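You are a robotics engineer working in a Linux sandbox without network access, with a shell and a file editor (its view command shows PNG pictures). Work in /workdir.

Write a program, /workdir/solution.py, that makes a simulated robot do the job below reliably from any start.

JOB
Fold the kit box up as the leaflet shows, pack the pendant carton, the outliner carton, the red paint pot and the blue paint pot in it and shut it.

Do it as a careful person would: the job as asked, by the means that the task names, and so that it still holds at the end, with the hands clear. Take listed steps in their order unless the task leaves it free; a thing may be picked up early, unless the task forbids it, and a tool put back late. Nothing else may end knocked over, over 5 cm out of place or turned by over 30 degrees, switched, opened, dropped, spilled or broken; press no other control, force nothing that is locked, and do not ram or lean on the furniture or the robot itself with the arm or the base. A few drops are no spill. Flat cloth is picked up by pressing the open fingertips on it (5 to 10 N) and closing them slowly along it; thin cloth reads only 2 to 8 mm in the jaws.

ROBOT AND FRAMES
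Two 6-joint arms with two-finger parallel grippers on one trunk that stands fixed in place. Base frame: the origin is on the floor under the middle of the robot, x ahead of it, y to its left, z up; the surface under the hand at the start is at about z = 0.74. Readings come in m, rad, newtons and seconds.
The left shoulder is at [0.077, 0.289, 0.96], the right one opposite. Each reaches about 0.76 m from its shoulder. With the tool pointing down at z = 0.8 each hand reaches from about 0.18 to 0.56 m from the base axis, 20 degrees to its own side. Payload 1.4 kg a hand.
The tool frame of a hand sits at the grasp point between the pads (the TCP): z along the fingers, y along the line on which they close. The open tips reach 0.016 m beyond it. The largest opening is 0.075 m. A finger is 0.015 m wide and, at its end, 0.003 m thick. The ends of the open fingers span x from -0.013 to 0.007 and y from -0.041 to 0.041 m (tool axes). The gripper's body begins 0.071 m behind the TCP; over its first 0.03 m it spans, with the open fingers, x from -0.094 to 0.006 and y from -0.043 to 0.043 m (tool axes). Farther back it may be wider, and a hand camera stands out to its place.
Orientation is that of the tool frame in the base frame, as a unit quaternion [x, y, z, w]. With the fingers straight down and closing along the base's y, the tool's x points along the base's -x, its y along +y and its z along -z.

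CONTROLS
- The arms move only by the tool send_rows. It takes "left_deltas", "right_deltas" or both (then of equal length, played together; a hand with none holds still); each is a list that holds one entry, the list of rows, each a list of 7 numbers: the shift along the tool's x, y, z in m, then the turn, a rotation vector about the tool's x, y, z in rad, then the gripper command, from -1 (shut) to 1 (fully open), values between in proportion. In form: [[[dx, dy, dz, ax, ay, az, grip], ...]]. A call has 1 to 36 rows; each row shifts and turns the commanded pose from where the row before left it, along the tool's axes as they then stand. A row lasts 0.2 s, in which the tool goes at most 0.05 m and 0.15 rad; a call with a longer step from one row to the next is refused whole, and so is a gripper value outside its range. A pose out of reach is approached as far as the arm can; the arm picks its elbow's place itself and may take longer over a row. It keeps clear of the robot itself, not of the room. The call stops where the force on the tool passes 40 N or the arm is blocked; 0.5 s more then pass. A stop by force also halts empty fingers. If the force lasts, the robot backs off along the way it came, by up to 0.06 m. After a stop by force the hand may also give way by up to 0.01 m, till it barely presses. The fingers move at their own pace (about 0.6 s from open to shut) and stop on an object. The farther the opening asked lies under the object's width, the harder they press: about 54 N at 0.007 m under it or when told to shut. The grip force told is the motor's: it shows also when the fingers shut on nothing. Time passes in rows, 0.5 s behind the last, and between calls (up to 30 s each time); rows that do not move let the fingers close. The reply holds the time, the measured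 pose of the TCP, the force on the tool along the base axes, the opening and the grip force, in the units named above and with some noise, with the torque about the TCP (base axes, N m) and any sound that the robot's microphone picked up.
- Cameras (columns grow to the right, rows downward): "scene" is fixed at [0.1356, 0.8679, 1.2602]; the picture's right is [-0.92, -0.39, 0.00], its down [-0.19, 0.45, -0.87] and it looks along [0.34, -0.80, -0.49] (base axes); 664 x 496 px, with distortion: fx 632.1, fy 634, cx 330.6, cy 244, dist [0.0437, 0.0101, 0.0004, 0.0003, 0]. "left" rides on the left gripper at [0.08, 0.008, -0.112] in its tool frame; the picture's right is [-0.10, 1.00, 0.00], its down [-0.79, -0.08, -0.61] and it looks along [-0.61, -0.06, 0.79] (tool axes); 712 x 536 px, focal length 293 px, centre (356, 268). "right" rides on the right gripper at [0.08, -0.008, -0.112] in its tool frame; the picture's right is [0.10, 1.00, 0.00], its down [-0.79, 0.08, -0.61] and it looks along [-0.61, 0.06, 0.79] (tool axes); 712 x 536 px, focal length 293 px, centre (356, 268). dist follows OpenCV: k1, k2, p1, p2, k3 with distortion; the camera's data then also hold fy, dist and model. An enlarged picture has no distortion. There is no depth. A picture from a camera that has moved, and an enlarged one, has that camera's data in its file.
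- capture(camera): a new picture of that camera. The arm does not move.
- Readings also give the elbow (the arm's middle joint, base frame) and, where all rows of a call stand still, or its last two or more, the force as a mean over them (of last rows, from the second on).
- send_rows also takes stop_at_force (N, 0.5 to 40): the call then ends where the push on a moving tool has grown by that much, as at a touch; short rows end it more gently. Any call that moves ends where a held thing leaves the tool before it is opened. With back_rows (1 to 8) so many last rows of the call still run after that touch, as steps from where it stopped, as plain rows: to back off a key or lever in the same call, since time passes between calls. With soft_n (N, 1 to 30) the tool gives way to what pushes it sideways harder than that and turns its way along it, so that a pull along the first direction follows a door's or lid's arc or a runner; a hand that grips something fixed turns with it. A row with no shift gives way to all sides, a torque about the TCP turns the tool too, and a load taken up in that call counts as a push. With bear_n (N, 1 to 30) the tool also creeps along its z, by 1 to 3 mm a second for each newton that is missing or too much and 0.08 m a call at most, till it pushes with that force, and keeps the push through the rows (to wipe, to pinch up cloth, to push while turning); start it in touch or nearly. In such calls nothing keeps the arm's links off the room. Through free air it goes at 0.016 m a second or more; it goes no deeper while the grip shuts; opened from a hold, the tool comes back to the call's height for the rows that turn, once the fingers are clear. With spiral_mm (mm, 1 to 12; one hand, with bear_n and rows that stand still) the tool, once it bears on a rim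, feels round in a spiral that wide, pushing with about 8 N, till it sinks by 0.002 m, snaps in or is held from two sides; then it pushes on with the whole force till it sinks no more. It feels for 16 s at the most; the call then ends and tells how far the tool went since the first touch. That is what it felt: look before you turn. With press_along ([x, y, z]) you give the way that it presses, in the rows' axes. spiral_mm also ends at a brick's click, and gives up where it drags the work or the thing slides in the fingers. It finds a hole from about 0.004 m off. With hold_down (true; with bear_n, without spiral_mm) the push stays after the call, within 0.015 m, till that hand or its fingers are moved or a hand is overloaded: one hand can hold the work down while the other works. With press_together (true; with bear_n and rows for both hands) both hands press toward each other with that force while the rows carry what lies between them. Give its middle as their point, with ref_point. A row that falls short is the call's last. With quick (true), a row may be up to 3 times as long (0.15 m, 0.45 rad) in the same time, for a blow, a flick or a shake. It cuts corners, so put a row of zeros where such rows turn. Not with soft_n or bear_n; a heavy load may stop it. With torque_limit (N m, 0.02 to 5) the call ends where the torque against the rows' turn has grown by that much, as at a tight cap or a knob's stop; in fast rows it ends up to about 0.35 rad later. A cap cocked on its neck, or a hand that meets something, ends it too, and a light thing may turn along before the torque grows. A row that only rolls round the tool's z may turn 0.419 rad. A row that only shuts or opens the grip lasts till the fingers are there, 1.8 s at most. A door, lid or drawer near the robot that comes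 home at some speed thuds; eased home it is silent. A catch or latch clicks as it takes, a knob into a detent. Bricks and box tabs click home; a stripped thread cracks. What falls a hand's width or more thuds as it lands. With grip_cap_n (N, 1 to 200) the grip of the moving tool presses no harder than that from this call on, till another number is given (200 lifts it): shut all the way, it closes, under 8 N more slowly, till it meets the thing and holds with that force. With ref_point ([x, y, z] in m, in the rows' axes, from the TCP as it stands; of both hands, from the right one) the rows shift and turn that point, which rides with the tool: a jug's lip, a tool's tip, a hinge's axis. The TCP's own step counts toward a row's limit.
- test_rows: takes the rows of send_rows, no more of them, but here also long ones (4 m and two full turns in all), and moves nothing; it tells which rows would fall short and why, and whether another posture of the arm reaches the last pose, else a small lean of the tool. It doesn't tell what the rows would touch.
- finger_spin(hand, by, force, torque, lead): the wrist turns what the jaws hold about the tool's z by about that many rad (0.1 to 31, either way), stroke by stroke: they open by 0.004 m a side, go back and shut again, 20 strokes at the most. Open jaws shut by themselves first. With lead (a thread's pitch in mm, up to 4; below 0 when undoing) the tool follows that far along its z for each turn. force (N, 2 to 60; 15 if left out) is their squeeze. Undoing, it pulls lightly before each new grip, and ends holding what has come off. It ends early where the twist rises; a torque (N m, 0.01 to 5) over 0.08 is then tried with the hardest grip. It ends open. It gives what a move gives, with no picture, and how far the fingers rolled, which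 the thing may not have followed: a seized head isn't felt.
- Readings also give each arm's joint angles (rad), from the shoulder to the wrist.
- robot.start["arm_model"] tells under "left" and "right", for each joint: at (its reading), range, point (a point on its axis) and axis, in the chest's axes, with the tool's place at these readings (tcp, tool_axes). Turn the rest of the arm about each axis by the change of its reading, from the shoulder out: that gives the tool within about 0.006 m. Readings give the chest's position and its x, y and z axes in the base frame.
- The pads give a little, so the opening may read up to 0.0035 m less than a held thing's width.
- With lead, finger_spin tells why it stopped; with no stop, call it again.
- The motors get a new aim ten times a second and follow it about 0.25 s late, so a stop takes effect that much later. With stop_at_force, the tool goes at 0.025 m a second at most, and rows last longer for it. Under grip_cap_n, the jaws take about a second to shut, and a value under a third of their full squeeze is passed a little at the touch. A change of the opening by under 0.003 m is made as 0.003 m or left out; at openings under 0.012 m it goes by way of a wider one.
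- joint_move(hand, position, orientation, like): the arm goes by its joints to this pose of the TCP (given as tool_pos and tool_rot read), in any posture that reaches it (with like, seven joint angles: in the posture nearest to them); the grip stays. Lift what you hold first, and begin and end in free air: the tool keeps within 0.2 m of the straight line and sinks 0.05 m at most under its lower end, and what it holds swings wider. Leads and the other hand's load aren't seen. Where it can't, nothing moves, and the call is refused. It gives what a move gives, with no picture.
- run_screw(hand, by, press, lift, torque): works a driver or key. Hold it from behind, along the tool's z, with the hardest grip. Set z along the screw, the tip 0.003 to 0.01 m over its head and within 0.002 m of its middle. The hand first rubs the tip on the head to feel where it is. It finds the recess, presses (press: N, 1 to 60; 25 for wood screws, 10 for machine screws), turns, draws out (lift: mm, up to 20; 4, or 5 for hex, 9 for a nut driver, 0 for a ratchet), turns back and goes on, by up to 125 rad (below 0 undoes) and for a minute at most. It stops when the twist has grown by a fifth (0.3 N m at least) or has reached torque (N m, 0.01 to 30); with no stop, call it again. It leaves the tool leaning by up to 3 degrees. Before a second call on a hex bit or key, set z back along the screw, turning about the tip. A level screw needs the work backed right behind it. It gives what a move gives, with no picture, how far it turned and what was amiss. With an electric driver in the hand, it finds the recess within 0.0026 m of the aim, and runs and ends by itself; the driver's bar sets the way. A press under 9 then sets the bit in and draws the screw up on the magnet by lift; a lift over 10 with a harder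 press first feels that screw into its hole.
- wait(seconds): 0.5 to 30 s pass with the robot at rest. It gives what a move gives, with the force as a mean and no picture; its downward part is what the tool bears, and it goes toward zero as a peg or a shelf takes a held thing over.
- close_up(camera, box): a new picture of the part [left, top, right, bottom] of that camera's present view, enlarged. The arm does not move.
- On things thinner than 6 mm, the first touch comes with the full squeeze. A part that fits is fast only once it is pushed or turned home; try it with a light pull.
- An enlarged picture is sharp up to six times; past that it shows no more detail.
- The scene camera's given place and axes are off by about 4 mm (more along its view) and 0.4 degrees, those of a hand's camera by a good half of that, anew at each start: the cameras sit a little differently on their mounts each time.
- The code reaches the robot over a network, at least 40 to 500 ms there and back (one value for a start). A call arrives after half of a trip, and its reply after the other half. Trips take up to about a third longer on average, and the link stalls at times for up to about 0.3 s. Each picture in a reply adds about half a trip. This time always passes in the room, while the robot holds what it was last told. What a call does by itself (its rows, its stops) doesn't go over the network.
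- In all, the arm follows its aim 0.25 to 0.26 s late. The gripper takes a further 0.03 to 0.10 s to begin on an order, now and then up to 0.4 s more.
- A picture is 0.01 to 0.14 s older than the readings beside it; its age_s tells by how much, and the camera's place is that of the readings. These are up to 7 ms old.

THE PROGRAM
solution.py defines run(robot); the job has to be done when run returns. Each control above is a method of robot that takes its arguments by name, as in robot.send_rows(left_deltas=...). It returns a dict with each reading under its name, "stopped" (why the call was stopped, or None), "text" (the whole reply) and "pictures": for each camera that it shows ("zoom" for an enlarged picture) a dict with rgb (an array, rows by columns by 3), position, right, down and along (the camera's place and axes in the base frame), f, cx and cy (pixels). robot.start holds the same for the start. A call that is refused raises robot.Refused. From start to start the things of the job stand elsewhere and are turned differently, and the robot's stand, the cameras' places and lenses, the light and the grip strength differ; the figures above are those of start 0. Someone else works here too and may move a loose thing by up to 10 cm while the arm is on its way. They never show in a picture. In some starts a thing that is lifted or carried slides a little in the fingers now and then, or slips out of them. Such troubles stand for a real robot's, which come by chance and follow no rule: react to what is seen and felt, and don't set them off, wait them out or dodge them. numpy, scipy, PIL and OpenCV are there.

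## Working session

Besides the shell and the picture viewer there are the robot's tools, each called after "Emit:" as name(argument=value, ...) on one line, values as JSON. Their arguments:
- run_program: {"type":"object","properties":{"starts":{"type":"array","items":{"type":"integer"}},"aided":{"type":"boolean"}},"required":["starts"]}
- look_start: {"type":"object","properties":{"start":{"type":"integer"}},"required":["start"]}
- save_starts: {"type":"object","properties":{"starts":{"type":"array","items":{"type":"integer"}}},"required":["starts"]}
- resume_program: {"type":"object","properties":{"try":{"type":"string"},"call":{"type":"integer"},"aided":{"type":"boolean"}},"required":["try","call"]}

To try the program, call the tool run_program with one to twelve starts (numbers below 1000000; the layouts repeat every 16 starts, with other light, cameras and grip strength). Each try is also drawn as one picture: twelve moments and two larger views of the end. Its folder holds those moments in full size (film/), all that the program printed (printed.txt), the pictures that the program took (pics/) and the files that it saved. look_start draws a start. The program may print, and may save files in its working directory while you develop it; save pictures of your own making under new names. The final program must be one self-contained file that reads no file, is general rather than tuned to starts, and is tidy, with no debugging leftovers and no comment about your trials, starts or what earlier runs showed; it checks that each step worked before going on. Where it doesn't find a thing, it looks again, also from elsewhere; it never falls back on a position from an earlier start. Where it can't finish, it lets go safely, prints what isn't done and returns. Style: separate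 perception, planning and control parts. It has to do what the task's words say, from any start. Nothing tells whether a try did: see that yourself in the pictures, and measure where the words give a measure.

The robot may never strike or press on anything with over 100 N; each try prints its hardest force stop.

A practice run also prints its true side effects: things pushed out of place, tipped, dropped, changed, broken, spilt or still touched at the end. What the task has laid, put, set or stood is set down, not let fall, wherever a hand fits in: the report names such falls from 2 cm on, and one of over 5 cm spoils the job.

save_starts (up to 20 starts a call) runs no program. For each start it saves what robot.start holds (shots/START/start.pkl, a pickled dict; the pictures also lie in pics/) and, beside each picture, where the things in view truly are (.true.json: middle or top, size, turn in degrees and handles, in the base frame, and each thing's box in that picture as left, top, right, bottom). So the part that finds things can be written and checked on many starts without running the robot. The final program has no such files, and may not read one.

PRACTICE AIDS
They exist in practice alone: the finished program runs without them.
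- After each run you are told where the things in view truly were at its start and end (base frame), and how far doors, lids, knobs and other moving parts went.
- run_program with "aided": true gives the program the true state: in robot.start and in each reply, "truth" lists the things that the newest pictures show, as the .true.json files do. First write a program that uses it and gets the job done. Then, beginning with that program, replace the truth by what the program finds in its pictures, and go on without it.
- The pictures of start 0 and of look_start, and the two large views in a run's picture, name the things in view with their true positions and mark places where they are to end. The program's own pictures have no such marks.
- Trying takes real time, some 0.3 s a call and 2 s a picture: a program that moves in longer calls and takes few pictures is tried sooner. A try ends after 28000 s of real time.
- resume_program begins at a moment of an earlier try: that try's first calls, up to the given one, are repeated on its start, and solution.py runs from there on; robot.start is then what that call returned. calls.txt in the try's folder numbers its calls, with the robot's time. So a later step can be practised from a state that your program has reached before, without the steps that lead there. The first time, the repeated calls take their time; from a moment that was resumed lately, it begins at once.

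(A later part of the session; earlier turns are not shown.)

```bash
cd /workdir; cat src/a_geometry.py src/b_models.py
```

```text
"""Fold a mailer box from its flat blank, pack four things in it and shut it.

Lengths are in millimetres, forces in newtons, joint angles in radians, all other angles in degrees.
The parts: geometry, models (box, arm), perception, planning, control, and the job itself.
"""
import itertools
from dataclasses import dataclass, field, replace

import cv2
import numpy as np
from scipy.spatial.transform import Rotation

# ======================================================================================
# Geometry
# ======================================================================================

X, Y, Z = np.eye(3)
DOWN = np.diag([-1.0, 1.0, -1.0])  # fingers down, closing along y


class Trouble(Exception):
    """A step of the job could not be done."""


def vec(*values):
    return np.array(values, float)


def unit(v):
    return v / np.linalg.norm(v, axis=-1, keepdims=True)


def sind(degrees):
    return np.sin(np.radians(degrees))


def cosd(degrees):
    return np.cos(np.radians(degrees))


def exp_rot(v):
    """Rotation matrices of rotation vectors, for any leading shape."""
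    v = np.asarray(v, float)
    return Rotation.from_rotvec(v.reshape(-1, 3)).as_matrix().reshape(v.shape + (3,))


def log_rot(R):
    return Rotation.from_matrix(R.reshape(-1, 3, 3)).as_rotvec().reshape(R.shape[:-1])


def turn(axis, degrees):
    return exp_rot(np.radians(np.asarray(degrees, float))[..., None] * axis)


def apply(R, v):
    return np.einsum("...ij,...j->...i", R, v)


def transposed(R):
    return np.swapaxes(R, -1, -2)


def tool_turn(yaw, lean_x=0.0, lean_y=0.0):
    """The tool pointing down, turned by yaw, its upper end leaning toward +x and +y."""
    return exp_rot(np.radians([-lean_y, lean_x, 0.0])) @ turn(Z, yaw) @ DOWN


def inside_polygon(polygon, points):
    a = np.asarray(polygon, float)
    b = np.roll(a, -1, 0)
    x, y = points[:, :1], points[:, 1:2]
    with np.errstate(divide="ignore", invalid="ignore"):
        crossing = (b[:, 0] - a[:, 0]) * (y - a[:, 1]) / (b[:, 1] - a[:, 1]) + a[:, 0]
    return (((a[:, 1] > y) != (b[:, 1] > y)) & (x < crossing)).sum(1) % 2 == 1


def block_distance(points, low, high):
    """Signed distance of points from an axis-aligned block."""
    out = np.maximum(low - points, points - high)
    return np.linalg.norm(np.maximum(out, 0), axis=-1) + np.minimum(out.max(-1), 0)


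# ======================================================================================
# Model of the box
# ======================================================================================
# Box frame: origin on the table under the middle of the base, y toward the lid, z up.

CARD = 3.0  # thickness


@dataclass
class Panel:
    parent: str
    pivot: tuple  # a point of its crease, in the flat blank
    axis: tuple  # direction of its crease
    outline: list


def mirrored(outline):
    return [(-x, y) for x, y in outline[::-1]]


def make_panels():
    def whole(half):
        return half + mirrored(half)

    panels = {
        "base": Panel("", (0, 0), (1, 0), whole([(76.5, -81.5), (76.5, 81.5)])),
        "front": Panel("base", (0, -81.5), (-1, 0), whole([(77.5, -134.5), (77.5, -81.5)])),
        "top": Panel("front", (0, -134.5), (-1, 0), whole([(73.5, -141.3), (73.5, -134.5)])),
        "inner": Panel("top", (0, -141.3), (-1, 0),
                       whole([(24, -191), (25.5, -194), (58, -194), (59.5, -191), (70.5, -191), (73.5, -141.3)])),
        "back": Panel("base", (0, 81.5), (1, 0), whole([(76.5, 81.5), (76.5, 134.5)])),
        "lid": Panel("back", (0, 134.5), (1, 0), whole([(72.3, 134.5), (72.3, 288)])),
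        "flap": Panel("lid", (0, 288), (1, 0), whole([(67, 288), (56, 331)])),
    }
    side = [(76.5, -78.2), (129.5, -78.2), (129.5, 78.2), (76.5, 78.2)]
    ear = [(79.7, 78.2), (127.7, 78.2), (127.7, 119), (118, 137), (79.7, 137)]
    wing = [(72, 138.5), (81, 140), (90, 146), (99, 156), (108, 170), (117, 189), (117, 262), (72, 279)]
    for sign, mark, placed in ((1, "+", list), (-1, "-", mirrored)):
        panels["side" + mark] = Panel("base", (76.5 * sign, 0), (0, -sign), placed(side))
        panels["back ear" + mark] = Panel("side" + mark, (0, 78.2), (1, 0), placed(ear))
        panels["front ear" + mark] = Panel("side" + mark, (0, -78.2), (-1, 0),
                                           placed([(x, -y) for x, y in ear[::-1]]))
        panels["wing" + mark] = Panel("lid", (72 * sign, 0), (0, -sign), placed(wing))
    return panels


PANELS = make_panels()


def family(name):
    """A panel and all that hang on it."""
    return [name] + [n for child, panel in PANELS.items() if panel.parent == name for n in family(child)]


def rest_angle(folded_to):
    """The angle that a crease springs back to."""
    return max(0.58 * folded_to - 6.0, 0.0)


@dataclass
class Box:
    R: np.ndarray
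    origin: np.ndarray
    angles: dict = field(default_factory=lambda: dict.fromkeys(PANELS, 0.0))

    def at(self, x, y, z):
        return self.origin + self.R @ vec(x, y, z)

    def local(self, points):
        return (points - self.origin) @ self.R

    def folded(self, angles):
        return replace(self, angles={**self.angles, **angles})

    def frames(self):
        """For each panel, the map (R, t) from the flat blank's mid-plane to the room."""
        frames = {"base": (self.R, self.at(0, 0, CARD / 2))}
        for name, panel in PANELS.items():
            if panel.parent:
                R, t = frames[panel.parent]
                fold, pivot = turn(vec(*panel.axis, 0), self.angles[name]), vec(*panel.pivot, 0)
                frames[name] = (R @ fold, R @ (pivot - fold @ pivot) + t)
        return frames

    def point(self, name, x, y, z=0.0):
        """Where a point of the flat blank is now."""
        R, t = self.frames()[name]
        return R @ vec(x, y, z) + t

    def crease(self, name):
        """A point of a panel's crease, its direction, the way out of the parent, the parent's normal."""
        panel = PANELS[name]
        R, t = self.frames()[panel.parent]
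        axis, normal = R @ vec(*panel.axis, 0), R[:, 2]
        return R @ vec(*panel.pivot, 0) + t, axis, np.cross(normal, axis), normal

    def distance(self, points, ignore=()):
        """Distance of points from the panels that are off the table."""
        nearest = np.full(points.shape[:-1], 999.0)
        for name, (R, t) in self.frames().items():
            outline = np.array(PANELS[name].outline, float)
            if name not in ignore and self.local(outline @ R[:, :2].T + t)[:, 2].max() > 2 * CARD:
                low, high = vec(*outline.min(0), -CARD / 2), vec(*outline.max(0), CARD / 2)
                nearest = np.minimum(nearest, block_distance((points - t) @ R, low, high))
        return nearest


# ======================================================================================
# Model of an arm
# ======================================================================================

HANDS = ("left", "right")
MOVING_JOINTS = [0, 1, 3, 4, 5, 6]  # the third of the seven readings never changes
STIFFNESS = vec(80, 80, 80, 10, 10, 10) * 1e3  # N mm / rad
DEAD_BAND = vec(0.006, 0.017, 0.016, 0.011, 0.012, 0.012)  # lag that the joints' friction causes
WRIST_GIVE = vec(0, 0, 0, 12, 12, 0) * 1e-6  # rad / N mm that the motors do not read
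MAX_OPENING = 75.0
TIP = vec(0, 0, 15.5)  # end of the shut fingers in the tool frame


def fingertip(side, opening, edge=0.0):
    """End of the pad of one finger (side +1 or -1) in the tool frame."""
    return TIP + vec(edge, side * opening / 2, 0)


def hand_spheres(opening):
    """Spheres (x, y, z, radius) in the tool frame that stand for the hand, the fingers' ends first."""
    spheres = []
    for height, thickness, back, count in ((1, 3, -6, 2), (12, 4.5, -17, 3), (25, 6, -30, 4), (42, 12, -50, 5),
                                           (58, 19, -70, 5), (70, 23, -85, 5)):
        radius = thickness / 2
        for x, side in itertools.product(np.linspace(6 - radius, back, count), (1, -1)):
            spheres.append((x, side * (opening / 2 + radius), TIP[2] - height, radius))
    spheres += [(x, y, -84, 20) for x in (-78, -44, -10) for y in (-26, 0, 26)]
    spheres += [(x, side * (opening / 2 + 10), -86, 16) for x in (-80, -8) for side in (1, -1)]
    spheres += [(-44, 0, z, 34) for z in (-115, -145, -178)] + [(-82, 0, -108, 20)]
    spheres += [(x, 0, -120, 12) for x in (10, 32, 54)] + [(86, 0, -114, 25)]
    return np.array(spheres)


FINGER_ENDS = 10  # so many of the first spheres may touch the work


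class Arm:
    """Kinematics in closed form, with this arm's own errors as far as they have been measured."""

    MOUNT, SHOULDER, UPPER, FOREARM, WRIST = vec(60, -300, 960), 20.0, 264.0, vec(-60, 245), 74.0
    TOOL = vec(44, 0, 166.3)
    ZERO_TURN = np.array([[1.0, 0, 0], [0, 0, 1], [0, -1, 0]])
    # joint offsets, tool offset, turn of the camera on its mount
    ERROR_SPREAD = np.r_[np.radians([1, 1, 1, 2.5, 2.5, 2.5]), 2, 2, 2, 0.005, 0.005, 0.005]

    def __init__(self, name, start):
        self.name = name
        self.mirror = vec(1, -1 if name == "left" else 1, 1)
        model = start["arm_model"][name]
        self.limits = np.array(model["range"])[MOVING_JOINTS].T
        self.limits[0, 2] = 0.45  # keeps the elbow bent
        self.start_joints = np.array(model["at"])[MOVING_JOINTS]
        self.errors = np.zeros(len(self.ERROR_SPREAD))
        p, R = self.pose(self.start_joints)
        picture = start["pictures"][name]
        self.lens = R.T @ (np.array(picture["position"]) * 1e3 - p)
        self.lens_turn = R.T @ camera_axes(picture)

    def chain(self, q):
        """Axes of the joints, a point on each, and the tool's pose, as the motors read them."""
        q = np.asarray(q, float)
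        R = exp_rot(q[..., :1] * Z)
        at = self.MOUNT + 0 * q[..., :3]
        axes, points = [R[..., 2]], [at]
        links = (self.SHOULDER * X, self.UPPER * Z, self.FOREARM[0] * X + self.FOREARM[1] * Z, self.WRIST * Z, 0 * X)
        for joint, (axis, link) in enumerate(zip((Y, Y, Y, X, Y), links), 1):
            at = at + R @ link
            axes.append(R @ axis)
            points.append(at)
            R = R @ exp_rot(q[..., joint, None] * axis)
        R = R @ self.ZERO_TURN
        m = self.mirror
        return (np.stack(axes, -2) * m * m[1], np.stack(points, -2) * m, (at + R @ self.TOOL) * m,
                R * np.outer(m, m))

    def pose(self, q):
        return self.chain(q)[2:]

    def joints(self, p, R):
        """Joint readings for a pose of the tool; nan where it is too far."""
        R = R * np.outer(self.mirror, self.mirror)
        wrist = p * self.mirror - R @ self.TOOL - self.MOUNT
        q1 = np.arctan2(wrist[..., 1], wrist[..., 0])
        Q = exp_rot(-q1[..., None] * Z) @ R @ self.ZERO_TURN.T
        q5 = np.arccos(np.clip(Q[..., 1, 1], -1, 1))
        q6 = np.arctan2(Q[..., 1, 0], -Q[..., 1, 2])
        pitch = np.arctan2(Q[..., 0, 1], Q[..., 2, 1]) % (2 * np.pi)
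        out = np.hypot(wrist[..., 0], wrist[..., 1]) - self.SHOULDER - self.WRIST * np.sin(pitch)
        up = wrist[..., 2] - self.WRIST * np.cos(pitch)
        forearm = np.linalg.norm(self.FOREARM)
        with np.errstate(invalid="ignore"):
            bend = np.arccos((out ** 2 + up ** 2 - self.UPPER ** 2 - forearm ** 2) / (2 * self.UPPER * forearm))
        q2 = np.arctan2(out, up) - np.arctan2(forearm * np.sin(bend), self.UPPER + forearm * np.cos(bend))
        q3 = bend - np.arctan2(*self.FOREARM)
        return np.stack([q1, q2, q3, pitch - q2 - q3, q5, q6], -1)

    def torques(self, q, force, point):
        """Joint torques with which a point of the tool exerts a force."""
        axes, points, p, R = self.chain(q)
        arms = (p + apply(R, point))[..., None, :] - points
        return (axes * np.cross(arms, np.asarray(force)[..., None, :])).sum(-1)

    def misreading(self, q, errors):
        return errors[:6] + WRIST_GIVE * self.torques(q, -9.0 * Z, vec(-44, 0, -100))

    def true_pose(self, q, errors=None):
        errors = self.errors if errors is None else errors
        p, R = self.pose(q + self.misreading(q, errors))
        return p + R @ errors[6:9], R

    def true_joints(self, p, R):
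        """Joint readings at which the tool truly has this pose."""
        true = self.joints(p - R @ self.errors[6:9], R)
        known = np.nan_to_num(true)
        return true - self.misreading(known - self.errors[:6], self.errors)

    def camera_pose(self, q, errors=None):
        errors = self.errors if errors is None else errors
        p, R = self.true_pose(q, errors)
        return p + R @ self.lens, R @ exp_rot(errors[9:12]) @ self.lens_turn

    def margin(self, q):
        """Distance from the nearest joint limit; negative beyond it."""
        return np.nan_to_num(np.minimum(q - self.limits[0], self.limits[1] - q), nan=-9.0).min(-1)

    def spheres(self, q, opening):
        """Middles and radii of the spheres that stand for hand and arm."""
        axes, points, p, R = self.chain(np.nan_to_num(q) + self.errors[:6])
        hand = hand_spheres(opening)
        middles = [p[..., None, :] + hand[:, :3] @ transposed(R)]
        elbow, wrist = points[..., 2:3, :], points[..., 3:4, :]
        middles.append(points[..., 4:5, :] - 62 * self.mirror[1] * axes[..., 4:5, :])
        middles.append(wrist + (elbow - wrist) * np.linspace(0, 1, 5)[:, None])
        return np.concatenate(middles, -2), np.r_[hand[:, 3], 42, 42, 40, 40, 40, 44]


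def camera_axes(picture):
    return Rotation.from_matrix(np.array([picture["right"], picture["down"], picture["along"]]).T).as_matrix()
```

```bash
cd /workdir; cat src/d_planning.py src/e_control.py
```

```text
# ======================================================================================
# Planning
# ======================================================================================

BEAM_FRONT, BEAM_TOP, SIDE_LIMIT = 168.0, 858.0, 480.0  # the robot's own body and the room's sides


@dataclass
class Goal:
    """Where a point of the tool is to go. What is None stays as it is."""
    p: np.ndarray = None
    R: np.ndarray = None
    tip: np.ndarray = None
    grip: float = None
    force: np.ndarray = field(default_factory=lambda: np.zeros(3))
    speed: float = 25.0  # mm a row


@dataclass
class Room:
    """What is known of the things around the robot."""
    box: Box = None
    items: dict = field(default_factory=dict)
    leaflet: np.ndarray = None  # spheres
    table_z: float = 740.0

    def clearance(self, middles, radii, ignore=(), others=None, working=True):
        """Least gap between spheres and the room. While working, the fingers' ends may touch."""
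        first = FINGER_ENDS if working else 0
        middles, radii = middles[..., first:, :], radii[first:]
        gap = np.minimum(middles[..., 2] - self.table_z, SIDE_LIMIT - np.abs(middles[..., 1]))
        gap = np.minimum(gap, np.maximum(middles[..., 0] - BEAM_FRONT, middles[..., 2] - BEAM_TOP) + 10)
        if self.box is not None:
            gap = np.minimum(gap, self.box.distance(middles, ignore))
        for name, item in self.items.items():
            if name not in ignore:
                gap = np.minimum(gap, item.distance(middles))
        for spheres in (others, self.leaflet):
            if spheres is not None:
                gap = np.minimum(gap, sphere_distance(middles, spheres))
        return (gap - radii).min(-1)


def sphere_distance(points, spheres):
    flat = points.reshape(-1, 3).astype(np.float32) - 500
    middles = spheres[:, :3].astype(np.float32) - 500
    nearest = np.empty(len(flat))
    for i in range(0, len(flat), 4000):
        part = flat[i:i + 4000]
        squared = (part ** 2).sum(1)[:, None] + (middles ** 2).sum(1) - 2 * part @ middles.T
        nearest[i:i + 4000] = (np.sqrt(np.maximum(squared, 0)) - spheres[:, 3]).min(1)
    return nearest.reshape(points.shape[:-1])


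def ease(arm, room, p, R, tip, opening, force=None, **around):
    """How freely an arm takes poses: 1 with room to spare, below 0 where it cannot."""
    q = arm.true_joints(p - apply(R, tip), R)
    margin = arm.margin(q)
    reached = margin > 0
    score = np.minimum(margin / 0.2, 1.0)
    if reached.any():
        middles, radii = arm.spheres(q[reached], opening)
        gap = room.clearance(middles, radii, **around)
        if force is not None:
            pressing = q[reached] + arm.torques(q[reached], force, np.broadcast_to(tip, q.shape[:-1] + (3,))[reached]) / STIFFNESS
            middles = arm.spheres(pressing, opening)[0]
            beam = np.maximum(middles[..., 0] - BEAM_FRONT, middles[..., 2] - BEAM_TOP) - radii
            gap = np.minimum(gap, np.minimum(beam.min(-1) + 10, arm.margin(pressing) * 100))
        score[reached] = np.minimum(score[reached], gap / 12.0)
    return score


def plan_route(arm, room, start, end, opening, **around):
    """Joint angles through which the arm gets from start to end in free air."""
    def gaps(a, b, count):
        q = a[..., None, :] + (b - a)[..., None, :] * np.linspace(0, 1, count)[:, None]
        return room.clearance(*arm.spheres(q, opening), working=False, **around)

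    ends = gaps(start, end, 2)
    wanted = np.minimum(30.0, np.minimum(ends[0] - 2 + np.arange(24) * 4.0, ends[1] - 2 + np.arange(24)[::-1] * 4.0))
    if (gaps(start, end, 24) >= wanted).all():
        return [end]
    random = np.random.default_rng(0)
    vias = start + (end - start) * random.uniform(0, 1, (150, 1))
    vias += random.normal(0, 1, (150, 6)) * vec(0.3, 0.3, 0.3, 0.3, 0.3, 0.4) * random.uniform(0.3, 1.5, (150, 1))
    vias = vias[arm.margin(vias) > 0.1]
    along = np.concatenate([gaps(start + 0 * vias, vias, 12), gaps(vias, end + 0 * vias, 12)], 1)
    length = np.linalg.norm(vias - start, axis=1) + np.linalg.norm(vias - end, axis=1)
    shortfall = np.maximum(wanted - along, 0).max(1)
    return [vias[np.argmin(shortfall + 3 * length)], end]


# --- Folding a panel that lies on the table, with one hand -----------------------------

PRESS = 20.0  # holds the blank on the table


@dataclass
class Lever:
    """One finger stands on the parent panel; the other takes the panel's edge, and the hand rolls."""
    hand: str
    crease: np.ndarray  # point on the upper face of the crease
    axis: np.ndarray
    out: np.ndarray
    side: int  # the finger that stands
    lean: float  # along the crease
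    most: float = 0.0  # largest roll

    def turn(self, roll):
        y = -self.side * self.out
        upright = np.stack([np.cross(y, -Z), y, -Z], 1)
        return turn(self.axis, roll) @ turn(self.out, self.lean) @ upright

    def tip(self, opening):
        return fingertip(self.side, opening, -6.0 * np.sign(round(self.turn(0)[2, 0], 2)))

    def foot(self, inset):
        return self.crease - inset * self.out


def plan_lever(arms, room, name, places, inset, rolls, others):
    """The best way to lever a panel up; places are offsets along its crease."""
    pivot, axis, out, _ = room.box.crease(name)
    axis, out = unit(axis * (1, 1, 0)), unit(out * (1, 1, 0))
    along = room.box.R[:, :2] @ np.abs(PANELS[name].axis)
    best, best_score = None, -np.inf
    for hand, arm in arms.items():
        levers = [Lever(hand, pivot + CARD / 2 * Z + place * along, axis, out, side, lean)
                  for place, side, lean in itertools.product(places, (1, -1), (-30, -20, -10, 0, 10, 20, 30))]
        feet = np.array([lever.foot(inset) for lever in levers])

        def score(roll, opening, height=0.0):
            return ease(arm, room, feet + height * Z, np.array([lever.turn(roll) for lever in levers]),
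                        np.array([lever.tip(opening) for lever in levers]), opening,
                        None if height else -PRESS * Z, ignore=family(name), others=others[hand])

        flat = np.minimum(score(-4, MAX_OPENING), score(-4, MAX_OPENING, 45))
        for roll, worth in rolls.items():
            total = np.minimum(flat, np.minimum(score(roll, 62), score(roll, 20)))
            total = np.where(total > 0.3, total + worth - 0.004 * np.abs([lever.lean for lever in levers]), total - 9)
            if total.max() > best_score:
                best, best_score = replace(levers[total.argmax()], most=roll), total.max()
    return best, best_score


# ======================================================================================
# Control
# ======================================================================================

class Hand:
    """Moves one arm. The joints are soft, so friction and the wanted force are added to the commands."""

    def __init__(self, robot, name):
        self.robot, self.name, self.arm = robot, name, Arm(name, robot.start)
        self.read(robot.start)
        self.aim = self.command = self.q = self.arm.start_joints
        self.heading, self.force = np.zeros(6), np.zeros(3)
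        self.tip, self.grip = TIP, self.opening

    def read(self, reply):
        self.q = np.array(reply[self.name + "_joint angles"])[MOVING_JOINTS]
        self.opening = reply[self.name + "_opening"] * 1e3
        self.squeeze = reply[self.name + "_gripper_force"]

    def where(self, tip=None):
        """Measured place of a point of the tool."""
        q = self.q - WRIST_GIVE * self.arm.torques(self.q, self.force, self.tip)
        p, R = self.arm.true_pose(q)
        return p + R @ (self.tip if tip is None else tip)

    def aimed(self):
        p, R = self.arm.true_pose(self.aim)
        return p + R @ self.tip, R

    def pushing(self):
        """The force that the tip exerts, from how far the joints lag."""
        torque = STIFFNESS * (self.command - self.q - DEAD_BAND * self.heading)
        levers = np.stack([self.arm.torques(self.q, axis, self.tip) for axis in (X, Y, Z)], 1)
        weight = 1 / (STIFFNESS * DEAD_BAND)
        return np.linalg.lstsq(levers * weight[:, None], torque * weight, rcond=None)[0]

    def spheres(self):
        return np.column_stack(self.arm.spheres(self.q, self.opening))

    def move(self, *goals, grip_cap=None):
        """Goes straight from goal to goal. False if the robot stopped on the way."""
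        (p, R), tip, grip, force, rows = self.aimed(), self.tip, self.grip, self.force, []
        for goal in goals:
            end_tip = tip if goal.tip is None else goal.tip
            end_R = R if goal.R is None else goal.R
            end_p = p + R @ (end_tip - tip) if goal.p is None else goal.p
            grip = grip if goal.grip is None else goal.grip
            swing = log_rot(R.T @ end_R)
            shift = np.linalg.norm(end_p - end_R @ end_tip - p + R @ tip)
            count = max(shift / goal.speed, np.linalg.norm(swing) / min(0.11, goal.speed / 100),
                        np.linalg.norm(goal.force - force) / 4, 1)
            share = np.linspace(0, 1, int(np.ceil(count - 1e-3)) + 1)[1:, None]
            turns, tips = R @ exp_rot(share * swing), tip + share * (end_tip - tip)
            aims = self.arm.true_joints(p + share * (end_p - p) - apply(turns, tips), turns)
            rows += zip(aims, tips, force + share * (goal.force - force), [grip] * len(aims))
            p, R, tip, force = end_p, end_R, end_tip, goal.force
        return self.play(rows, grip_cap)

    def swing(self, route, grip):
        """Goes by the joints through free air."""
        rows, q = [], self.aim
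        for end in route:
            for share in np.linspace(0, 1, int(np.abs(end - q).max() / 0.08) + 2)[1:]:
                rows.append((q + share * (end - q), self.tip, np.zeros(3), grip))
            q = end
        return self.play(rows)

    def play(self, rows, grip_cap=None):
        states, aim, command, heading = [], self.aim, self.command, self.heading
        for next_aim, tip, force, grip in rows + rows[-1:]:
            if self.arm.margin(next_aim) < 0:
                raise Trouble(f"the {self.name} hand cannot reach where it has to go")
            heading = np.clip(heading + (next_aim - aim) / 0.002, -1, 1)
            torque = self.arm.torques(next_aim, force, tip)
            target = next_aim + 0.9 * DEAD_BAND * heading + torque * (1 / STIFFNESS + WRIST_GIVE)
            target = np.clip(target, self.arm.limits[0] + 0.01, self.arm.limits[1] - 0.01)
            p, R = self.arm.pose(np.array([command, target]))
            parts = int(max(np.linalg.norm(p[1] - p[0]) / 46, np.linalg.norm(log_rot(R[0].T @ R[1])) / 0.14)) + 1
            states += [(command + (target - command) * (k + 1) / parts, next_aim, heading, tip, force, grip)
                       for k in range(parts)]
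            aim, command = next_aim, target
        return all(self.send(states[i:i + 36], grip_cap) for i in range(0, len(states), 36))

    def send(self, states, grip_cap):
        p, R = self.arm.pose(np.array([self.command] + [state[0] for state in states]))
        grips = np.clip([2 * state[-1] / MAX_OPENING - 1 for state in states], -1, 1)
        back = transposed(R[:-1])
        rows = np.column_stack([apply(back, np.diff(p, axis=0)) / 1e3, log_rot(back @ R[1:]), grips])
        options = {} if grip_cap is None else {"grip_cap_n": grip_cap}
        reply = self.robot.send_rows(**{self.name + "_deltas": [rows.tolist()]}, **options)
        self.read(reply)
        self.command, self.aim, self.heading, self.tip, self.force, self.grip = states[-1]
        short = [text for key, text in reply.items() if "out of reach" in key]
        if reply["stopped"] or short:
            note("STOP", reply["stopped"], short)
        if reply["stopped"]:
            self.command = self.aim = self.q
            self.heading, self.force = np.zeros(6), np.zeros(3)
        elif short:
            row = int(short[0].split()[1].strip(",")) - 1
            self.command, self.aim, self.heading, self.tip, self.force, self.grip = states[row]
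        return not (reply["stopped"] or short)

    def settle(self, p):
        """Corrects the aim till the tip is over p."""
        for _ in range(3):
            miss = (p - self.where()) * (1, 1, 0)
            if np.linalg.norm(miss) < 1.5:
                break
            self.move(Goal(self.aimed()[0] + 0.8 * miss))

    def touch_down(self, p, force):
        """Sets the tip on the surface at p and presses. Returns where it stands."""
        self.move(Goal(p + 9 * Z))
        self.settle(p)
        over = self.aimed()[0]
        self.move(Goal(vec(*over[:2], p[2] - 6), speed=4))
        foot = self.where()
        self.move(Goal(foot, force=-force * Z))
        return foot


class Rig:
    """Both hands, and what they know of the room."""

    PARK = [vec(x, y, 930) for x in (230, 280) for y in (400, 340, 280)]

    def __init__(self, robot):
        self.robot, self.room = robot, Room()
        self.hands = {name: Hand(robot, name) for name in HANDS}
        self.arms = {name: hand.arm for name, hand in self.hands.items()}

    def other(self, hand):
        return self.hands[HANDS[hand.name == "left"]]

    def parking(self, hand):
        """Joint angles at which a hand is out of the way."""
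        p = np.array(self.PARK) * (1, 1, 1) * hand.arm.mirror * (1, -1, 1)
        R = np.array([DOWN] * len(p))
        score = ease(hand.arm, self.room, p, R, TIP, 0, working=False)
        return hand.arm.true_joints(p - R @ TIP, R)[np.argmax(score - 0.01 * np.arange(len(p)))]

    def parked_spheres(self):
        """For each hand, where the other one is when it is parked."""
        return {name: np.column_stack(self.other(hand).arm.spheres(self.parking(self.other(hand)), 0))
                for name, hand in self.hands.items()}

    def swing(self, hand, q, grip):
        if np.abs(q - hand.aim).max() > 0.01 or grip != hand.grip:
            route = plan_route(hand.arm, self.room, hand.aim, q, max(grip, hand.opening),
                               others=self.other(hand).spheres())
            if not hand.swing(route, grip):
                raise Trouble(f"the {hand.name} arm was stopped on its way")

    def park(self, hand):
        self.swing(hand, self.parking(hand), 0)

    def travel(self, hand, p, R, tip=TIP, grip=0.0):
        hand.tip = tip
        self.swing(hand, hand.arm.true_joints(p - R @ tip, R), grip)


class Levering:
    """Folds a panel with one hand that stays anchored on the parent panel."""

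    LEVEL = -3.2  # roll at which one finger stands on the card and the other on the table
    SQUEEZE, LEAD = 16.0, 9.0

    def __init__(self, rig, lever):
        self.rig, self.lever, self.hand = rig, lever, rig.hands[lever.hand]
        self.foot, self.roll = None, self.LEVEL

    def land(self, inset, roll):
        lever, self.roll = self.lever, roll
        self.rig.park(self.rig.other(self.hand))
        foot = lever.foot(inset)
        self.rig.travel(self.hand, foot + 45 * Z, lever.turn(roll), lever.tip(MAX_OPENING), MAX_OPENING)
        self.foot = self.hand.touch_down(foot, PRESS)

    def goal(self, roll, opening, grip=None, press=PRESS):
        self.roll = roll
        return Goal(self.foot, self.lever.turn(roll), self.lever.tip(opening), opening if grip is None else grip,
                    -press * Z, speed=8)

    def step(self, roll, narrowest):
        """Rolls while the jaws press on. True while they hold the panel."""
        hand = self.hand
        grip = max(hand.opening - self.LEAD, narrowest)
        expected = max(hand.opening - (1.0 if hand.squeeze > 5 else 5.0), narrowest)
        hand.move(self.goal(roll, expected, grip), grip_cap=self.SQUEEZE)
        watch(self, "step")
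        return hand.squeeze > 1.5

    def bite(self, narrowest):
        while self.hand.opening > narrowest + 3:
            before = self.hand.opening
            if self.step(self.roll, narrowest) and before - self.hand.opening < self.LEAD - 3:
                return True
        return False

    def stroke(self, most, narrowest):
        """One lift by the edge. True if the panel is still held at its end."""
        if not self.bite(narrowest + 18):
            return False
        for roll in np.linspace(self.roll, most, int((most - self.roll) / 13) + 2)[1:]:
            if not self.step(roll, narrowest):
                return False
        self.bite(narrowest)
        return self.hand.squeeze > 1.5

    def release(self, roll):
        """Lets the panel spring back and opens round it."""
        start, openings = self.roll, np.linspace(self.hand.opening, MAX_OPENING, 6)[1:]
        self.hand.move(*[self.goal(start + (roll - start) * share, opening)
                         for share, opening in zip((0, 0.1, 0.3, 0.6, 1), openings)])
        watch(self, "release")

    def leave(self):
        self.hand.move(self.goal(self.roll, MAX_OPENING, press=0), Goal(self.foot + 50 * Z, speed=12))
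```

```bash
cd /workdir; cat dev/aid.py dev/e9.py; cat dry.py; cat v.sh
```

```text
import pickle
np.set_printoptions(precision=1,suppress=True,linewidth=200)
NAMES={'right side':'side+','left side':'side-','right front ear':'front ear+','left front ear':'front ear-','right back ear':'back ear+','left back ear':'back ear-','front wall':'front','wall top':'top','inner wall':'inner','back wall':'back','lid':'lid','right lid wing':'wing+','left lid wing':'wing-','lid flap':'flap'}
SHORT=lambda n:''.join(w[0] for w in n.rstrip('+-').split())+n[-1] if n[-1] in '+-' else n
def note(*a): print(*a)
class Spy:
    "counts calls, keeps truth, pictures and the state for resuming"
    def __init__(s,robot,start=None):
        s.r=robot;s.start=start or robot.start;s.Refused=getattr(robot,'Refused',RuntimeError);s.n=0;s.things={};s.ang={};s.shots=[];s.marks={};s.rig=None;s.eat(robot.start);s.log=[]
    def eat(s,r):
        s.fresh={}
        for t in r.get('truth',[]):
            s.things[t['name']]=t
            if 'now' in t: s.fresh[NAMES[t['name'][8:]]]=t['now']
        s.ang.update(s.fresh)
    def __getattr__(s,k):
        def f(**kw):
            r=getattr(s.r,k)(**kw);s.n+=1;s.time=r.get('time_s',0)
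            if k in('capture','close_up'):
                s.eat(r);pic=dict(list(r['pictures'].values())[0]);pic['rgb']=cv2.imencode('.png',pic['rgb'])[1] if KEEP else None
                s.shots.append(dict(n=s.n,cam=kw['camera'],pic=pic,truth=r.get('truth'),ang=dict(s.ang),q={h:x.q for h,x in s.rig.hands.items()},errors={h:x.errors for h,x in s.rig.arms.items()}))
            return r
        return f
    def box(s):
        t=s.things['kit box'];return Box(turn(Z,t['yaw']),vec(t['centre'][0]*1e3,t['centre'][1]*1e3,740),{**dict.fromkeys(PANELS,0.),**s.ang})
    def angles(s): return ' '.join(f"{SHORT(n)}={a:.0f}" for n,a in sorted(s.fresh.items()) if abs(a)>1.5)
    def mark(s,name):
        g=s.rig;s.marks[name]=dict(n=s.n,ang=dict(s.ang),things=dict(s.things),room=pickle.dumps(plain(g.room)),hands={h:{**{k:v for k,v in vars(x).items() if k not in('robot','arm')},'errors':x.arm.errors} for h,x in g.hands.items()})
        print('mark',name,s.n,'t=%.0f'%s.time)
    def save(s): pickle.dump(dict(shots=s.shots,marks=s.marks,log=s.log,start={**s.start,'pictures':{c:{k:v for k,v in p.items() if k!='rgb'} for c,p in s.start['pictures'].items()}}),open('data.pkl','wb'))
KEEP=True
def plain(o):
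    if hasattr(o,'__dataclass_fields__'): return ('@',type(o).__name__,{k:plain(v) for k,v in vars(o).items()})
    if isinstance(o,dict): return {k:plain(v) for k,v in o.items()}
    return o
def unplain(o):
    if isinstance(o,tuple) and len(o)==3 and isinstance(o[0],str) and o[0]=='@': return globals()[o[1]](**{k:unplain(v) for k,v in o[2].items()})
    if isinstance(o,dict): return {k:unplain(v) for k,v in o.items()}
    return o
def begin(robot):
    global SPY
    S=globals().get('STATE');SPY=Spy(robot,S and S['start']);rig=SPY.rig=Rig(SPY)
    if S:
        SPY.n=S['n'];SPY.ang=S['ang'];SPY.things=S['things'];rig.room=unplain(pickle.loads(S['room']))
        for h,d in S['hands'].items(): rig.arms[h].errors=d.pop('errors');vars(rig.hands[h]).update(d)
    return rig
def run(robot):
    rig=begin(robot)
    try: main(rig)
    except Trouble as e: print('TROUBLE',e)
    finally: SPY.save()
def truth(rig,cam='scene'):
    SPY.capture(camera=cam);rig.room.box=SPY.box();return rig.room.box
def zoom(P,half=130):
    cam=SPY.start['pictures']['scene'];d=np.array(P)/1e3-cam['position'];z=d@np.array(cam['along'])
    u=cam['f']*(d@np.array(cam['right']))/z+cam['cx'];v=cam['f']*(d@np.array(cam['down']))/z+cam['cy'];r=half/1e3*cam['f']/z
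    u=np.clip(u,r,664-r);v=np.clip(v,r*.75,496-r*.75)
    SPY.close_up(camera='scene',box=[float(x) for x in(u-r,v-r*.747,u+r,v+r*.747)])
VERB=True
def watch(lv,tag):
    if not VERB: return
    h=lv.hand;SPY.capture(camera=h.name);B=SPY.box()
    print(f' {tag[:4]} r{lv.roll:.0f} w{h.opening:.1f} f{h.squeeze:.1f}',(h.where(lv.lever.tip(h.opening))-lv.foot)@B.R,'%.0f'%SPY.fresh.get(WATCH,-99))
def aided_calibration(rig,hands=HANDS):
    B=rig.room.box=SPY.box()
    for h in rig.hands.values(): rig.park(h)
    for name in hands:
        hand=rig.hands[name];a=hand.arm;sg=1 if name=='left' else -1;c=B.at(0,30,0);obs=[]
        for x,y,z,yaw,lx,ly in[(20,100,110,0,0,10),(100,0,70,40,-15,20),(0,-30,70,70,0,20),(0,0,60,-20,10,0),(50,160,90,30,-10,10)]:
            rig.travel(hand,c+vec(x,sg*y,z),tool_turn(-sg*yaw,lx,sg*ly));pic=SPY.capture(camera=name)['pictures'][name]
            R=camera_axes(pic)@a.lens_turn.T;q=a.joints(np.array(pic['position'])*1e3-R@a.lens,R);pc,C=a.camera_pose(q)
            Rc,tc,info=OLD['fit_flat'](pic,C.T@B.R,C.T@(B.origin-pc))
            if info['n']<80: continue
            C=B.R@Rc.T;obs.append((q,B.origin-C@tc,C))
            def res(e):
                out=[e/a.ERROR_SPREAD]
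                for q,p,C in obs:
                    p1,C1=a.camera_pose(q,e);out+=[p1+C1[:,2]*180-p-C[:,2]*180,log_rot(C1@C.T)/.005]
                return np.concatenate(out)
            for _ in range(2):
                r=res(a.errors);J=np.array([(res(a.errors+e*1e-5)-r)/1e-5 for e in np.eye(12)]).T
                a.errors=a.errors-np.linalg.lstsq(J,r,rcond=None)[0]
        if obs: print(name,len(obs),np.degrees(a.errors[:6]),a.errors[6:9],'rms %.1f'%np.std(res(a.errors)[12:]))
        rig.park(hand)
def main(rig):
    global WATCH
    aided_calibration(rig);SPY.mark('cal')
    for name in('side+','side-'):
        WATCH=name;truth(rig)
        lever,score=plan_lever(rig.arms,rig.room,name,(-50,-25,0,25,50),15,{42:.6,36:.5,30:.2,25:0},rig.parked_spheres())
        print(name,lever.hand,rig.room.box.local(lever.crease),lever.side,lever.lean,lever.most,'%.2f'%score)
        lv=Levering(rig,lever);lv.land(15,lv.LEVEL);print('foot',rig.room.box.local(lv.foot))
        for k in range(5):
            held=lv.stroke(22 if k==0 else lever.most,15);w=lv.hand.opening
            lv.release(lv.LEVEL)
            if held and w<22: break
        lv.leave();truth(rig);zoom(rig.room.box.origin,200);print(SPY.angles(),rig.room.box.origin)
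        SPY.mark(name)
"offline dry run of solution.py with a perfect robot"
import sys,pickle,json,os,numpy as np,time
sys.path.insert(0,'/workdir/dev')
from kin import *
class Fake:
    Refused=RuntimeError
    def __init__(s,n):
        s.start=pickle.load(open(f'/workdir/shots/{n}/start.pkl','rb'))
        s.start['truth']=[t for c in('scene','left','right') for t in json.load(open(f'/workdir/shots/{n}/pics/000_{c}.true.json'))['things']]
        s.st=dict(s.start);s.k={h:Kin(s.start,h) for h in('left','right')};s.rows=0;s.calls=0
        if 'STATE' in G:
            s.st['truth']=s.start['truth']=[]
            for h,d in G['STATE']['hands'].items(): s.st[h+'_joint angles']=list(np.insert(d['command'],2,0))
    def send_rows(s,**kw):
        s.st=dict(s.st);s.calls+=1
        for h in s.k:
            q=np.array(s.st[h+'_joint angles'])[IDX];p,R=s.k[h].fk(q)
            for r in kw.get(h+'_deltas',[[]])[0]:
                assert np.linalg.norm(r[:3])<=.05 and np.linalg.norm(r[3:6])<=.15;s.rows+=1
                p=p+R@r[:3];R=R@Rot.from_rotvec(r[3:6]).as_matrix();q,_=s.k[h].ik(p,R,q);s.st[h+'_opening']=(r[6]+1)*0.0375
            s.st[h+'_joint angles']=list(np.insert(q,2,0))
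        return s.st
    def wait(s,**k): return s.st
    def capture(s,camera,**k): return {**s.st,'pictures':{camera:s.start['pictures'][camera]}}
    close_up=capture
os.chdir('/tmp');t=time.time()
G={'__name__':'__main__'};exec(open('/workdir/solution.py').read(),G);G['OLD']['fit_flat']=lambda *a:(0,0,dict(n=0));G['VERB']=False;G['DRY']=True;G['KEEP']=False;f=Fake(sys.argv[1]);G['run'](f)
print('dry ok',f.calls,'calls',f.rows,'rows %.0f s'%(time.time()-t))
#!/bin/bash
# v.sh cols width first [count] : montage of the newest run's pictures
d=${RUN:-$(ls -d runs/* | tail -1)}
python3 mont.py $1 $2 $(ls $d/pics/*${PAT}*.png | tail -n +$3 | head -n ${4:-99})
```

Emit:
run_program(starts=[9], aided=true)

```text
start 9: the program ran to its end; ended at 213 s after 221 calls; force stops 0; side effects: none; picture: runs/019_start9/film.png
truly, at the start (base frame, m): kit box middle [0.352, 0.036, 0.741], turned 2.0 degrees; pendant carton middle [0.513, -0.124, 0.75], turned -108.0 degrees; kit box inside top [0.352, 0.038, 0.743], turned 2.0 degrees; outliner carton middle [0.46, -0.248, 0.75], turned 120.0 degrees; red paint pot middle [0.482, -0.34, 0.752], turned 46.0 degrees; blue paint pot middle [0.301, -0.224, 0.752], turned -71.0 degrees; kit box left side middle [0.249, 0.033, 0.741], turned to -0.0 degrees (shut 90.0, open 0.0); kit box left front ear middle [0.252, -0.075, 0.741], turned to -0.0 degrees (shut 90.0, open 0.0); kit box front wall middle [0.355, -0.072, 0.741], turned to -0.0 degrees (shut 90.0, open 0.0); kit box left back ear middle [0.246, 0.14, 0.741], turned to 0.0 degrees (shut 90.0, open 0.0); kit box back wall middle [0.348, 0.144, 0.741], turned to -0.0 degrees (shut 90.0, open 0.0); kit box wall top middle [0.356, -0.102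, 0.741], turned to -0.0 degrees (shut 90.0, open 0.0); kit box inner wall middle [0.357, -0.132, 0.741], turned to -0.0 degrees (shut 90.0, open 0.0); kit box right side middle [0.455, 0.039, 0.741], turned to -0.0 degrees (shut 90.0, open 0.0); kit box right front ear middle [0.458, -0.068, 0.741], turned to -0.0 degrees (shut 90.0, open 0.0); kit box right back ear middle [0.451, 0.147, 0.741], turned to 0.0 degrees (shut 90.0, open 0.0)
truly, at the end (base frame, m): kit box middle [0.366, 0.033, 0.741], turned 3.0 degrees; pendant carton middle [0.513, -0.124, 0.75], turned -108.0 degrees; kit box inside top [0.366, 0.035, 0.743], turned 3.0 degrees; outliner carton middle [0.46, -0.248, 0.75], turned 120.0 degrees; red paint pot middle [0.482, -0.34, 0.752], turned 46.0 degrees; blue paint pot middle [0.301, -0.224, 0.752], turned -71.0 degrees; kit box left side middle [0.273, 0.028, 0.762], turned to 50.6 degrees (shut 90.0, open 0.0); kit box left back ear middle [0.267, 0.135, 0.762], turned to 0.0 degrees (shut 90.0, open 0.0); kit box left front ear middle [0.279, -0.08, 0.762], turned to 0.1 degrees (shut 90.0, open 0.0); kit box back wall middle [0.361, 0.141, 0.742], turned to 0.0 degrees (shut 90.0, open 0.0); kit box front wall middle [0.372, -0.075, 0.742], turned to 0.3 degrees (shut 90.0, open 0.0); kit box wall top middle [0.374, -0.105, 0.742], turned to -0.1 degrees (shut 90.0, open 0.0); kit box right side middle [0.458, 0.038, 0.764], turned to 56.3 degrees (shut 90.0, open 0.0); kit box left lid wing middle [0.262, 0.242, 0.742], turned to 0.1 degrees (shut 90.0, open 0.0); kit box inner wall middle [0.376, -0.135, 0.742], turned to -0.0 degrees (shut 90.0, open 0.0); kit box right back ear middle [0.452, 0.145, 0.764], turned to 0.2 degrees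 (shut 90.0, open 0.0)
truly, parts that move: kit box left side turns from 90 (shut) to 0 (open) degrees: -0 at the start, -0 to 98.5 on the way, 50.6 at the end; kit box left front ear turns from 90 (shut) to 0 (open) degrees: -0 at the start, -0 to 0.1 on the way, 0.1 at the end; kit box front wall turns from 90 (shut) to 0 (open) degrees: -0 at the start, -0 to 0.4 on the way, 0.3 at the end; kit box left back ear turns from 90 (shut) to 0 (open) degrees: 0 at the start, 0 to 0 on the way, 0 at the end; kit box back wall turns from 90 (shut) to 0 (open) degrees: -0 at the start, -0 to 0.2 on the way, 0 at the end; kit box wall top turns from 90 (shut) to 0 (open) degrees: -0 at the start, -0.1 to -0 on the way, -0.1 at the end; kit box inner wall turns from 90 (shut) to 0 (open) degrees: -0 at the start, -0 to -0 on the way, -0 at the end; kit box right side turns from 90 (shut) to 0 (open) degrees: -0 at the start, -0 to 112.7 on the way, 56.3 at the end
0 f0.5 [ 4.   1.  -6.6] 57
s+=57 [354.  36. 740.]
mark side+ 115 t=0
side- left [-76.5   0.    3. ] 1 0 36 1.38
STOP None ["row 5 (row 5: the arm would meet the robot's body; short by 0.007 m and 0.017 rad)"]
foot [-62.7   1.7  -0.4]
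 step r-3 w70.8 f13.7 [-1.3  3.2 -1.9] 1
 step r9 w68.8 f14.3 [-3.3  4.  -1.6] 15
 step r22 w64.0 f7.6 [-6.6  5.5 -0.7] 30
 step r22 w55.8 f0.1 [-10.3   4.9  -0.3] 10
 step r22 w48.0 f0.1 [-10.9   5.1  -0.7] 10
 step r22 w38.5 f0.0 [-11.3   5.1  -0.5] 10
 step r22 w29.0 f0.0 [-11.2   5.5  -0.5] 10
 step r22 w19.5 f0.1 [-11.5   5.1  -0.3] 10
 step r22 w15.4 f0.1 [-11.8   5.3  -0.7] 10
 rele r-3 w74.6 f0.0 [-10.2   1.5  -0.9] 10
 step r-3 w65.1 f0.1 [-10.8   2.1  -1.7] 10
 step r-3 w58.5 f13.1 [-11.4   2.   -1.7] 10
 step r-3 w58.4 f12.8 [-11.4   2.4  -2.1] 10
 step r7 w55.8 f9.8 [-13.7   3.1  -1.6] 22
 step r16 w49.9 f11.3 [-18.8   5.   -0.1] 32
 step r26 w49.0 f12.9 [-20.6   6.1   0.5] 42
 step r36 w48.5 f13.2 [-18.3   6.3   1.9] 51
 step r36 w48.5 f12.9 [-18.1   6.5   1.9] 51
 rele r-3 w74.6 f0.0 [-16.4   1.7  -0.8] 21
 step r-3 w68.0 f0.1 [-16.2   2.1  -1.2] 20
 step r-3 w57.9 f0.1 [-17.5   1.9  -1.5] 20
 step r-3 w51.2 f0.0 [-17.4   2.7  -1.7] 20
 step r-3 w48.1 f13.0 [-17.2   2.6  -1.7] 21
 step r7 w48.0 f13.1 [-17.4   3.4  -1.2] 31
 step r16 w47.7 f14.0 [-17.5   4.9  -0.5] 40
 step r26 w47.1 f14.6 [-17.8   5.9   0.7] 50
 step r36 w46.4 f13.3 [-17.7   7.2   1.9] 60
 step r36 w46.4 f12.8 [-17.5   6.7   1.8] 60
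 rele r-3 w74.7 f0.0 [-15.2   2.1  -1. ] 28
 step r-3 w65.0 f0.0 [-14.9   3.   -1.7] 28
 step r-3 w57.1 f0.1 [-15.6   2.9  -2.1] 28
 step r-3 w50.6 f0.1 [-15.6   2.7  -1.8] 28
 step r-3 w45.7 f12.7 [-17.1   3.7  -2. ] 28
 step r7 w45.2 f13.9 [-16.5   4.9  -1.4] 39
 step r16 w44.7 f13.4 [-17.1   5.9  -0.6] 48
 step r26 w44.0 f12.6 [-17.7   7.1   0.3] 58
 step r36 w41.3 f9.9 [-17.2   8.    3.4] 70
 step r36 w37.4 f10.4 [-18.4   7.5   7. ] 73
 rele r-3 w74.4 f0.0 [-10.    1.4  -1.4] 36
 step r-3 w65.0 f0.0 [-10.2   3.1  -2.1] 36
 step r-3 w55.5 f0.0 [-10.5   2.5  -2.2] 36
 step r-3 w46.1 f0.1 [-11.    2.2  -1.9] 36
 step r-3 w36.3 f2.3 [-10.9   1.9  -1.7] 45
 step r-3 w31.1 f2.1 [-11.3   2.4  -1.9] 52
 step r7 w21.2 f1.9 [-11.9   3.4  -2.2] 73
STOP stopped in row 4 (left hand): the held thing left the tool; the commanded pose is now the measured one []
 step r16 w15.1 f3.1 [-9.6  1.3 -0.7] 89
 step r26 w14.6 f0.6 [-8.1  4.4 -1.2] 98
 rele r-3 w74.9 f0.1 [-7.4  1.  -2.2] 51
s+=56 s-=51 [366.  33. 740.]
mark side- 221 t=0
```

```bash
cd /workdir; head -70 runs/019_start9/printed.txt; ls runs/019_start9/pics | wc -l; tail -3 runs/019_start9/calls.txt
```

```text
left 5 [ 0.5  1.2 -1.   0.5  2.3 -2.7] [-1.8 -2.6  1. ] rms 1.4
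right 5 [ 0.  -0.   0.6 -1.5  0.1 -0.7] [ 1.   0.1 -1.5] rms 1.1
mark cal 24 t=42
side+ left [76.5 -0.   3. ] -1 0 42 1.60
foot [64.4 -1.2  0.8]
 step r-3 w65.0 f0.3 [ 0.1  2.1 -6.1] 0
 step r-3 w60.5 f13.7 [ 0.   1.2 -6. ] 1
 step r9 w59.9 f12.9 [ 0.8 -2.3 -5.9] 14
 step r22 w52.0 f0.0 [ 5.3 -2.5 -4.6] 7
 rele r-3 w75.0 f0.0 [ 4.6  1.7 -6.1] 7
 step r-3 w66.0 f0.2 [ 4.6  0.1 -5.8] 7
 step r-3 w57.1 f0.3 [ 4.1 -0.8 -5.8] 7
 step r-3 w54.3 f13.6 [ 3.8 -1.  -6. ] 8
 step r8 w50.0 f13.3 [ 9.2 -2.  -5.5] 20
 step r19 w49.6 f14.2 [ 8.9 -3.5 -4.3] 31
 step r31 w49.2 f14.1 [ 5.  -0.9 -5.2] 41
 step r42 w49.0 f13.2 [ 3.1 -1.4 -4.6] 52
 step r42 w49.0 f13.2 [ 3.1 -1.4 -4.7] 52
 rele r-3 w75.0 f0.1 [ 2.9  2.5 -6.1] 20
 step r-3 w67.5 f0.0 [ 3.3  1.2 -5.6] 19
 step r-3 w59.5 f0.4 [ 3.5  0.2 -5.7] 19
 step r-3 w50.1 f0.3 [ 4.1 -0.3 -5.6] 19
 step r-3 w48.3 f13.3 [ 4.3 -0.4 -5.5] 19
 step r8 w48.2 f12.5 [ 5.4 -0.7 -5.9] 30
 step r19 w47.7 f13.2 [ 5.3 -1.6 -5.1] 42
 step r31 w47.0 f11.9 [ 4.6 -1.3 -4.6] 53
 step r42 w46.1 f13.6 [ 3.7 -1.6 -4. ] 64
 step r42 w46.1 f13.0 [ 4.1 -1.7 -3.7] 64
 rele r-3 w75.0 f0.0 [ 2.5  2.3 -6.4] 30
 step r-3 w66.1 f2.5 [ 4.   0.8 -5.7] 30
 step r-3 w57.9 f0.6 [ 3.6 -0.8 -5.9] 30
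 step r-3 w48.8 f0.1 [ 4.3 -1.  -5.7] 30
 step r-3 w44.0 f13.0 [ 4.3 -1.  -6. ] 31
 step r8 w43.3 f12.7 [ 5.9 -2.8 -5.2] 43
 step r19 w42.3 f13.7 [ 5.4 -3.2 -4.7] 55
 step r31 w40.2 f10.9 [ 4.4 -3.4 -3.9] 67
 step r42 w34.2 f10.7 [ 4.  -3.   0.2] 83
 step r42 w28.0 f0.1 [ 0.7 -1.8 -4.6] 101
 step r42 w17.1 f0.1 [ 0.7 -1.5 -5.4] 113
 rele r-3 w75.0 f0.2 [ 1.7  1.4 -6.5] 57
 step r-3 w68.3 f2.8 [ 3.8 -0.8 -5.3] 57
 step r-3 w58.7 f0.0 [ 3.8 -1.  -5.8] 57
 step r-3 w50.1 f0.0 [ 3.9 -1.4 -6.2] 57
 step r-3 w41.1 f0.0 [ 4.  -1.4 -6. ] 57
 step r-3 w33.9 f0.1 [ 4.6 -1.6 -5.8] 57
 rele r-3 w75.0 f0.5 [ 4.   1.  -6.6] 57
s+=57 [354.  36. 740.]
mark side+ 115 t=0
side- left [-76.5   0.    3. ] 1 0 36 1.38
STOP None ["row 5 (row 5: the arm would meet the robot's body; short by 0.007 m and 0.017 rad)"]
foot [-62.7   1.7  -0.4]
 step r-3 w70.8 f13.7 [-1.3  3.2 -1.9] 1
 step r9 w68.8 f14.3 [-3.3  4.  -1.6] 15
 step r22 w64.0 f7.6 [-6.6  5.5 -0.7] 30
 step r22 w55.8 f0.1 [-10.3   4.9  -0.3] 10
 step r22 w48.0 f0.1 [-10.9   5.1  -0.7] 10
 step r22 w38.5 f0.0 [-11.3   5.1  -0.5] 10
 step r22 w29.0 f0.0 [-11.2   5.5  -0.5] 10
 step r22 w19.5 f0.1 [-11.5   5.1  -0.3] 10
 step r22 w15.4 f0.1 [-11.8   5.3  -0.7] 10
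 rele r-3 w74.6 f0.0 [-10.2   1.5  -0.9] 10
 step r-3 w65.1 f0.1 [-10.8   2.1  -1.7] 10
 step r-3 w58.5 f13.1 [-11.4   2.   -1.7] 10
 step r-3 w58.4 f12.8 [-11.4   2.4  -2.1] 10
 step r7 w55.8 f9.8 [-13.7   3.1  -1.6] 22
 step r16 w49.9 f11.3 [-18.8   5.   -0.1] 32
 step r26 w49.0 f12.9 [-20.6   6.1   0.5] 42
 step r36 w48.5 f13.2 [-18.3   6.3   1.9] 51
 step r36 w48.5 f12.9 [-18.1   6.5   1.9] 51
 rele r-3 w74.6 f0.0 [-16.4   1.7  -0.8] 21
216
219 212.3 s send_rows
220 212.4 s capture
221 212.5 s close_up
```

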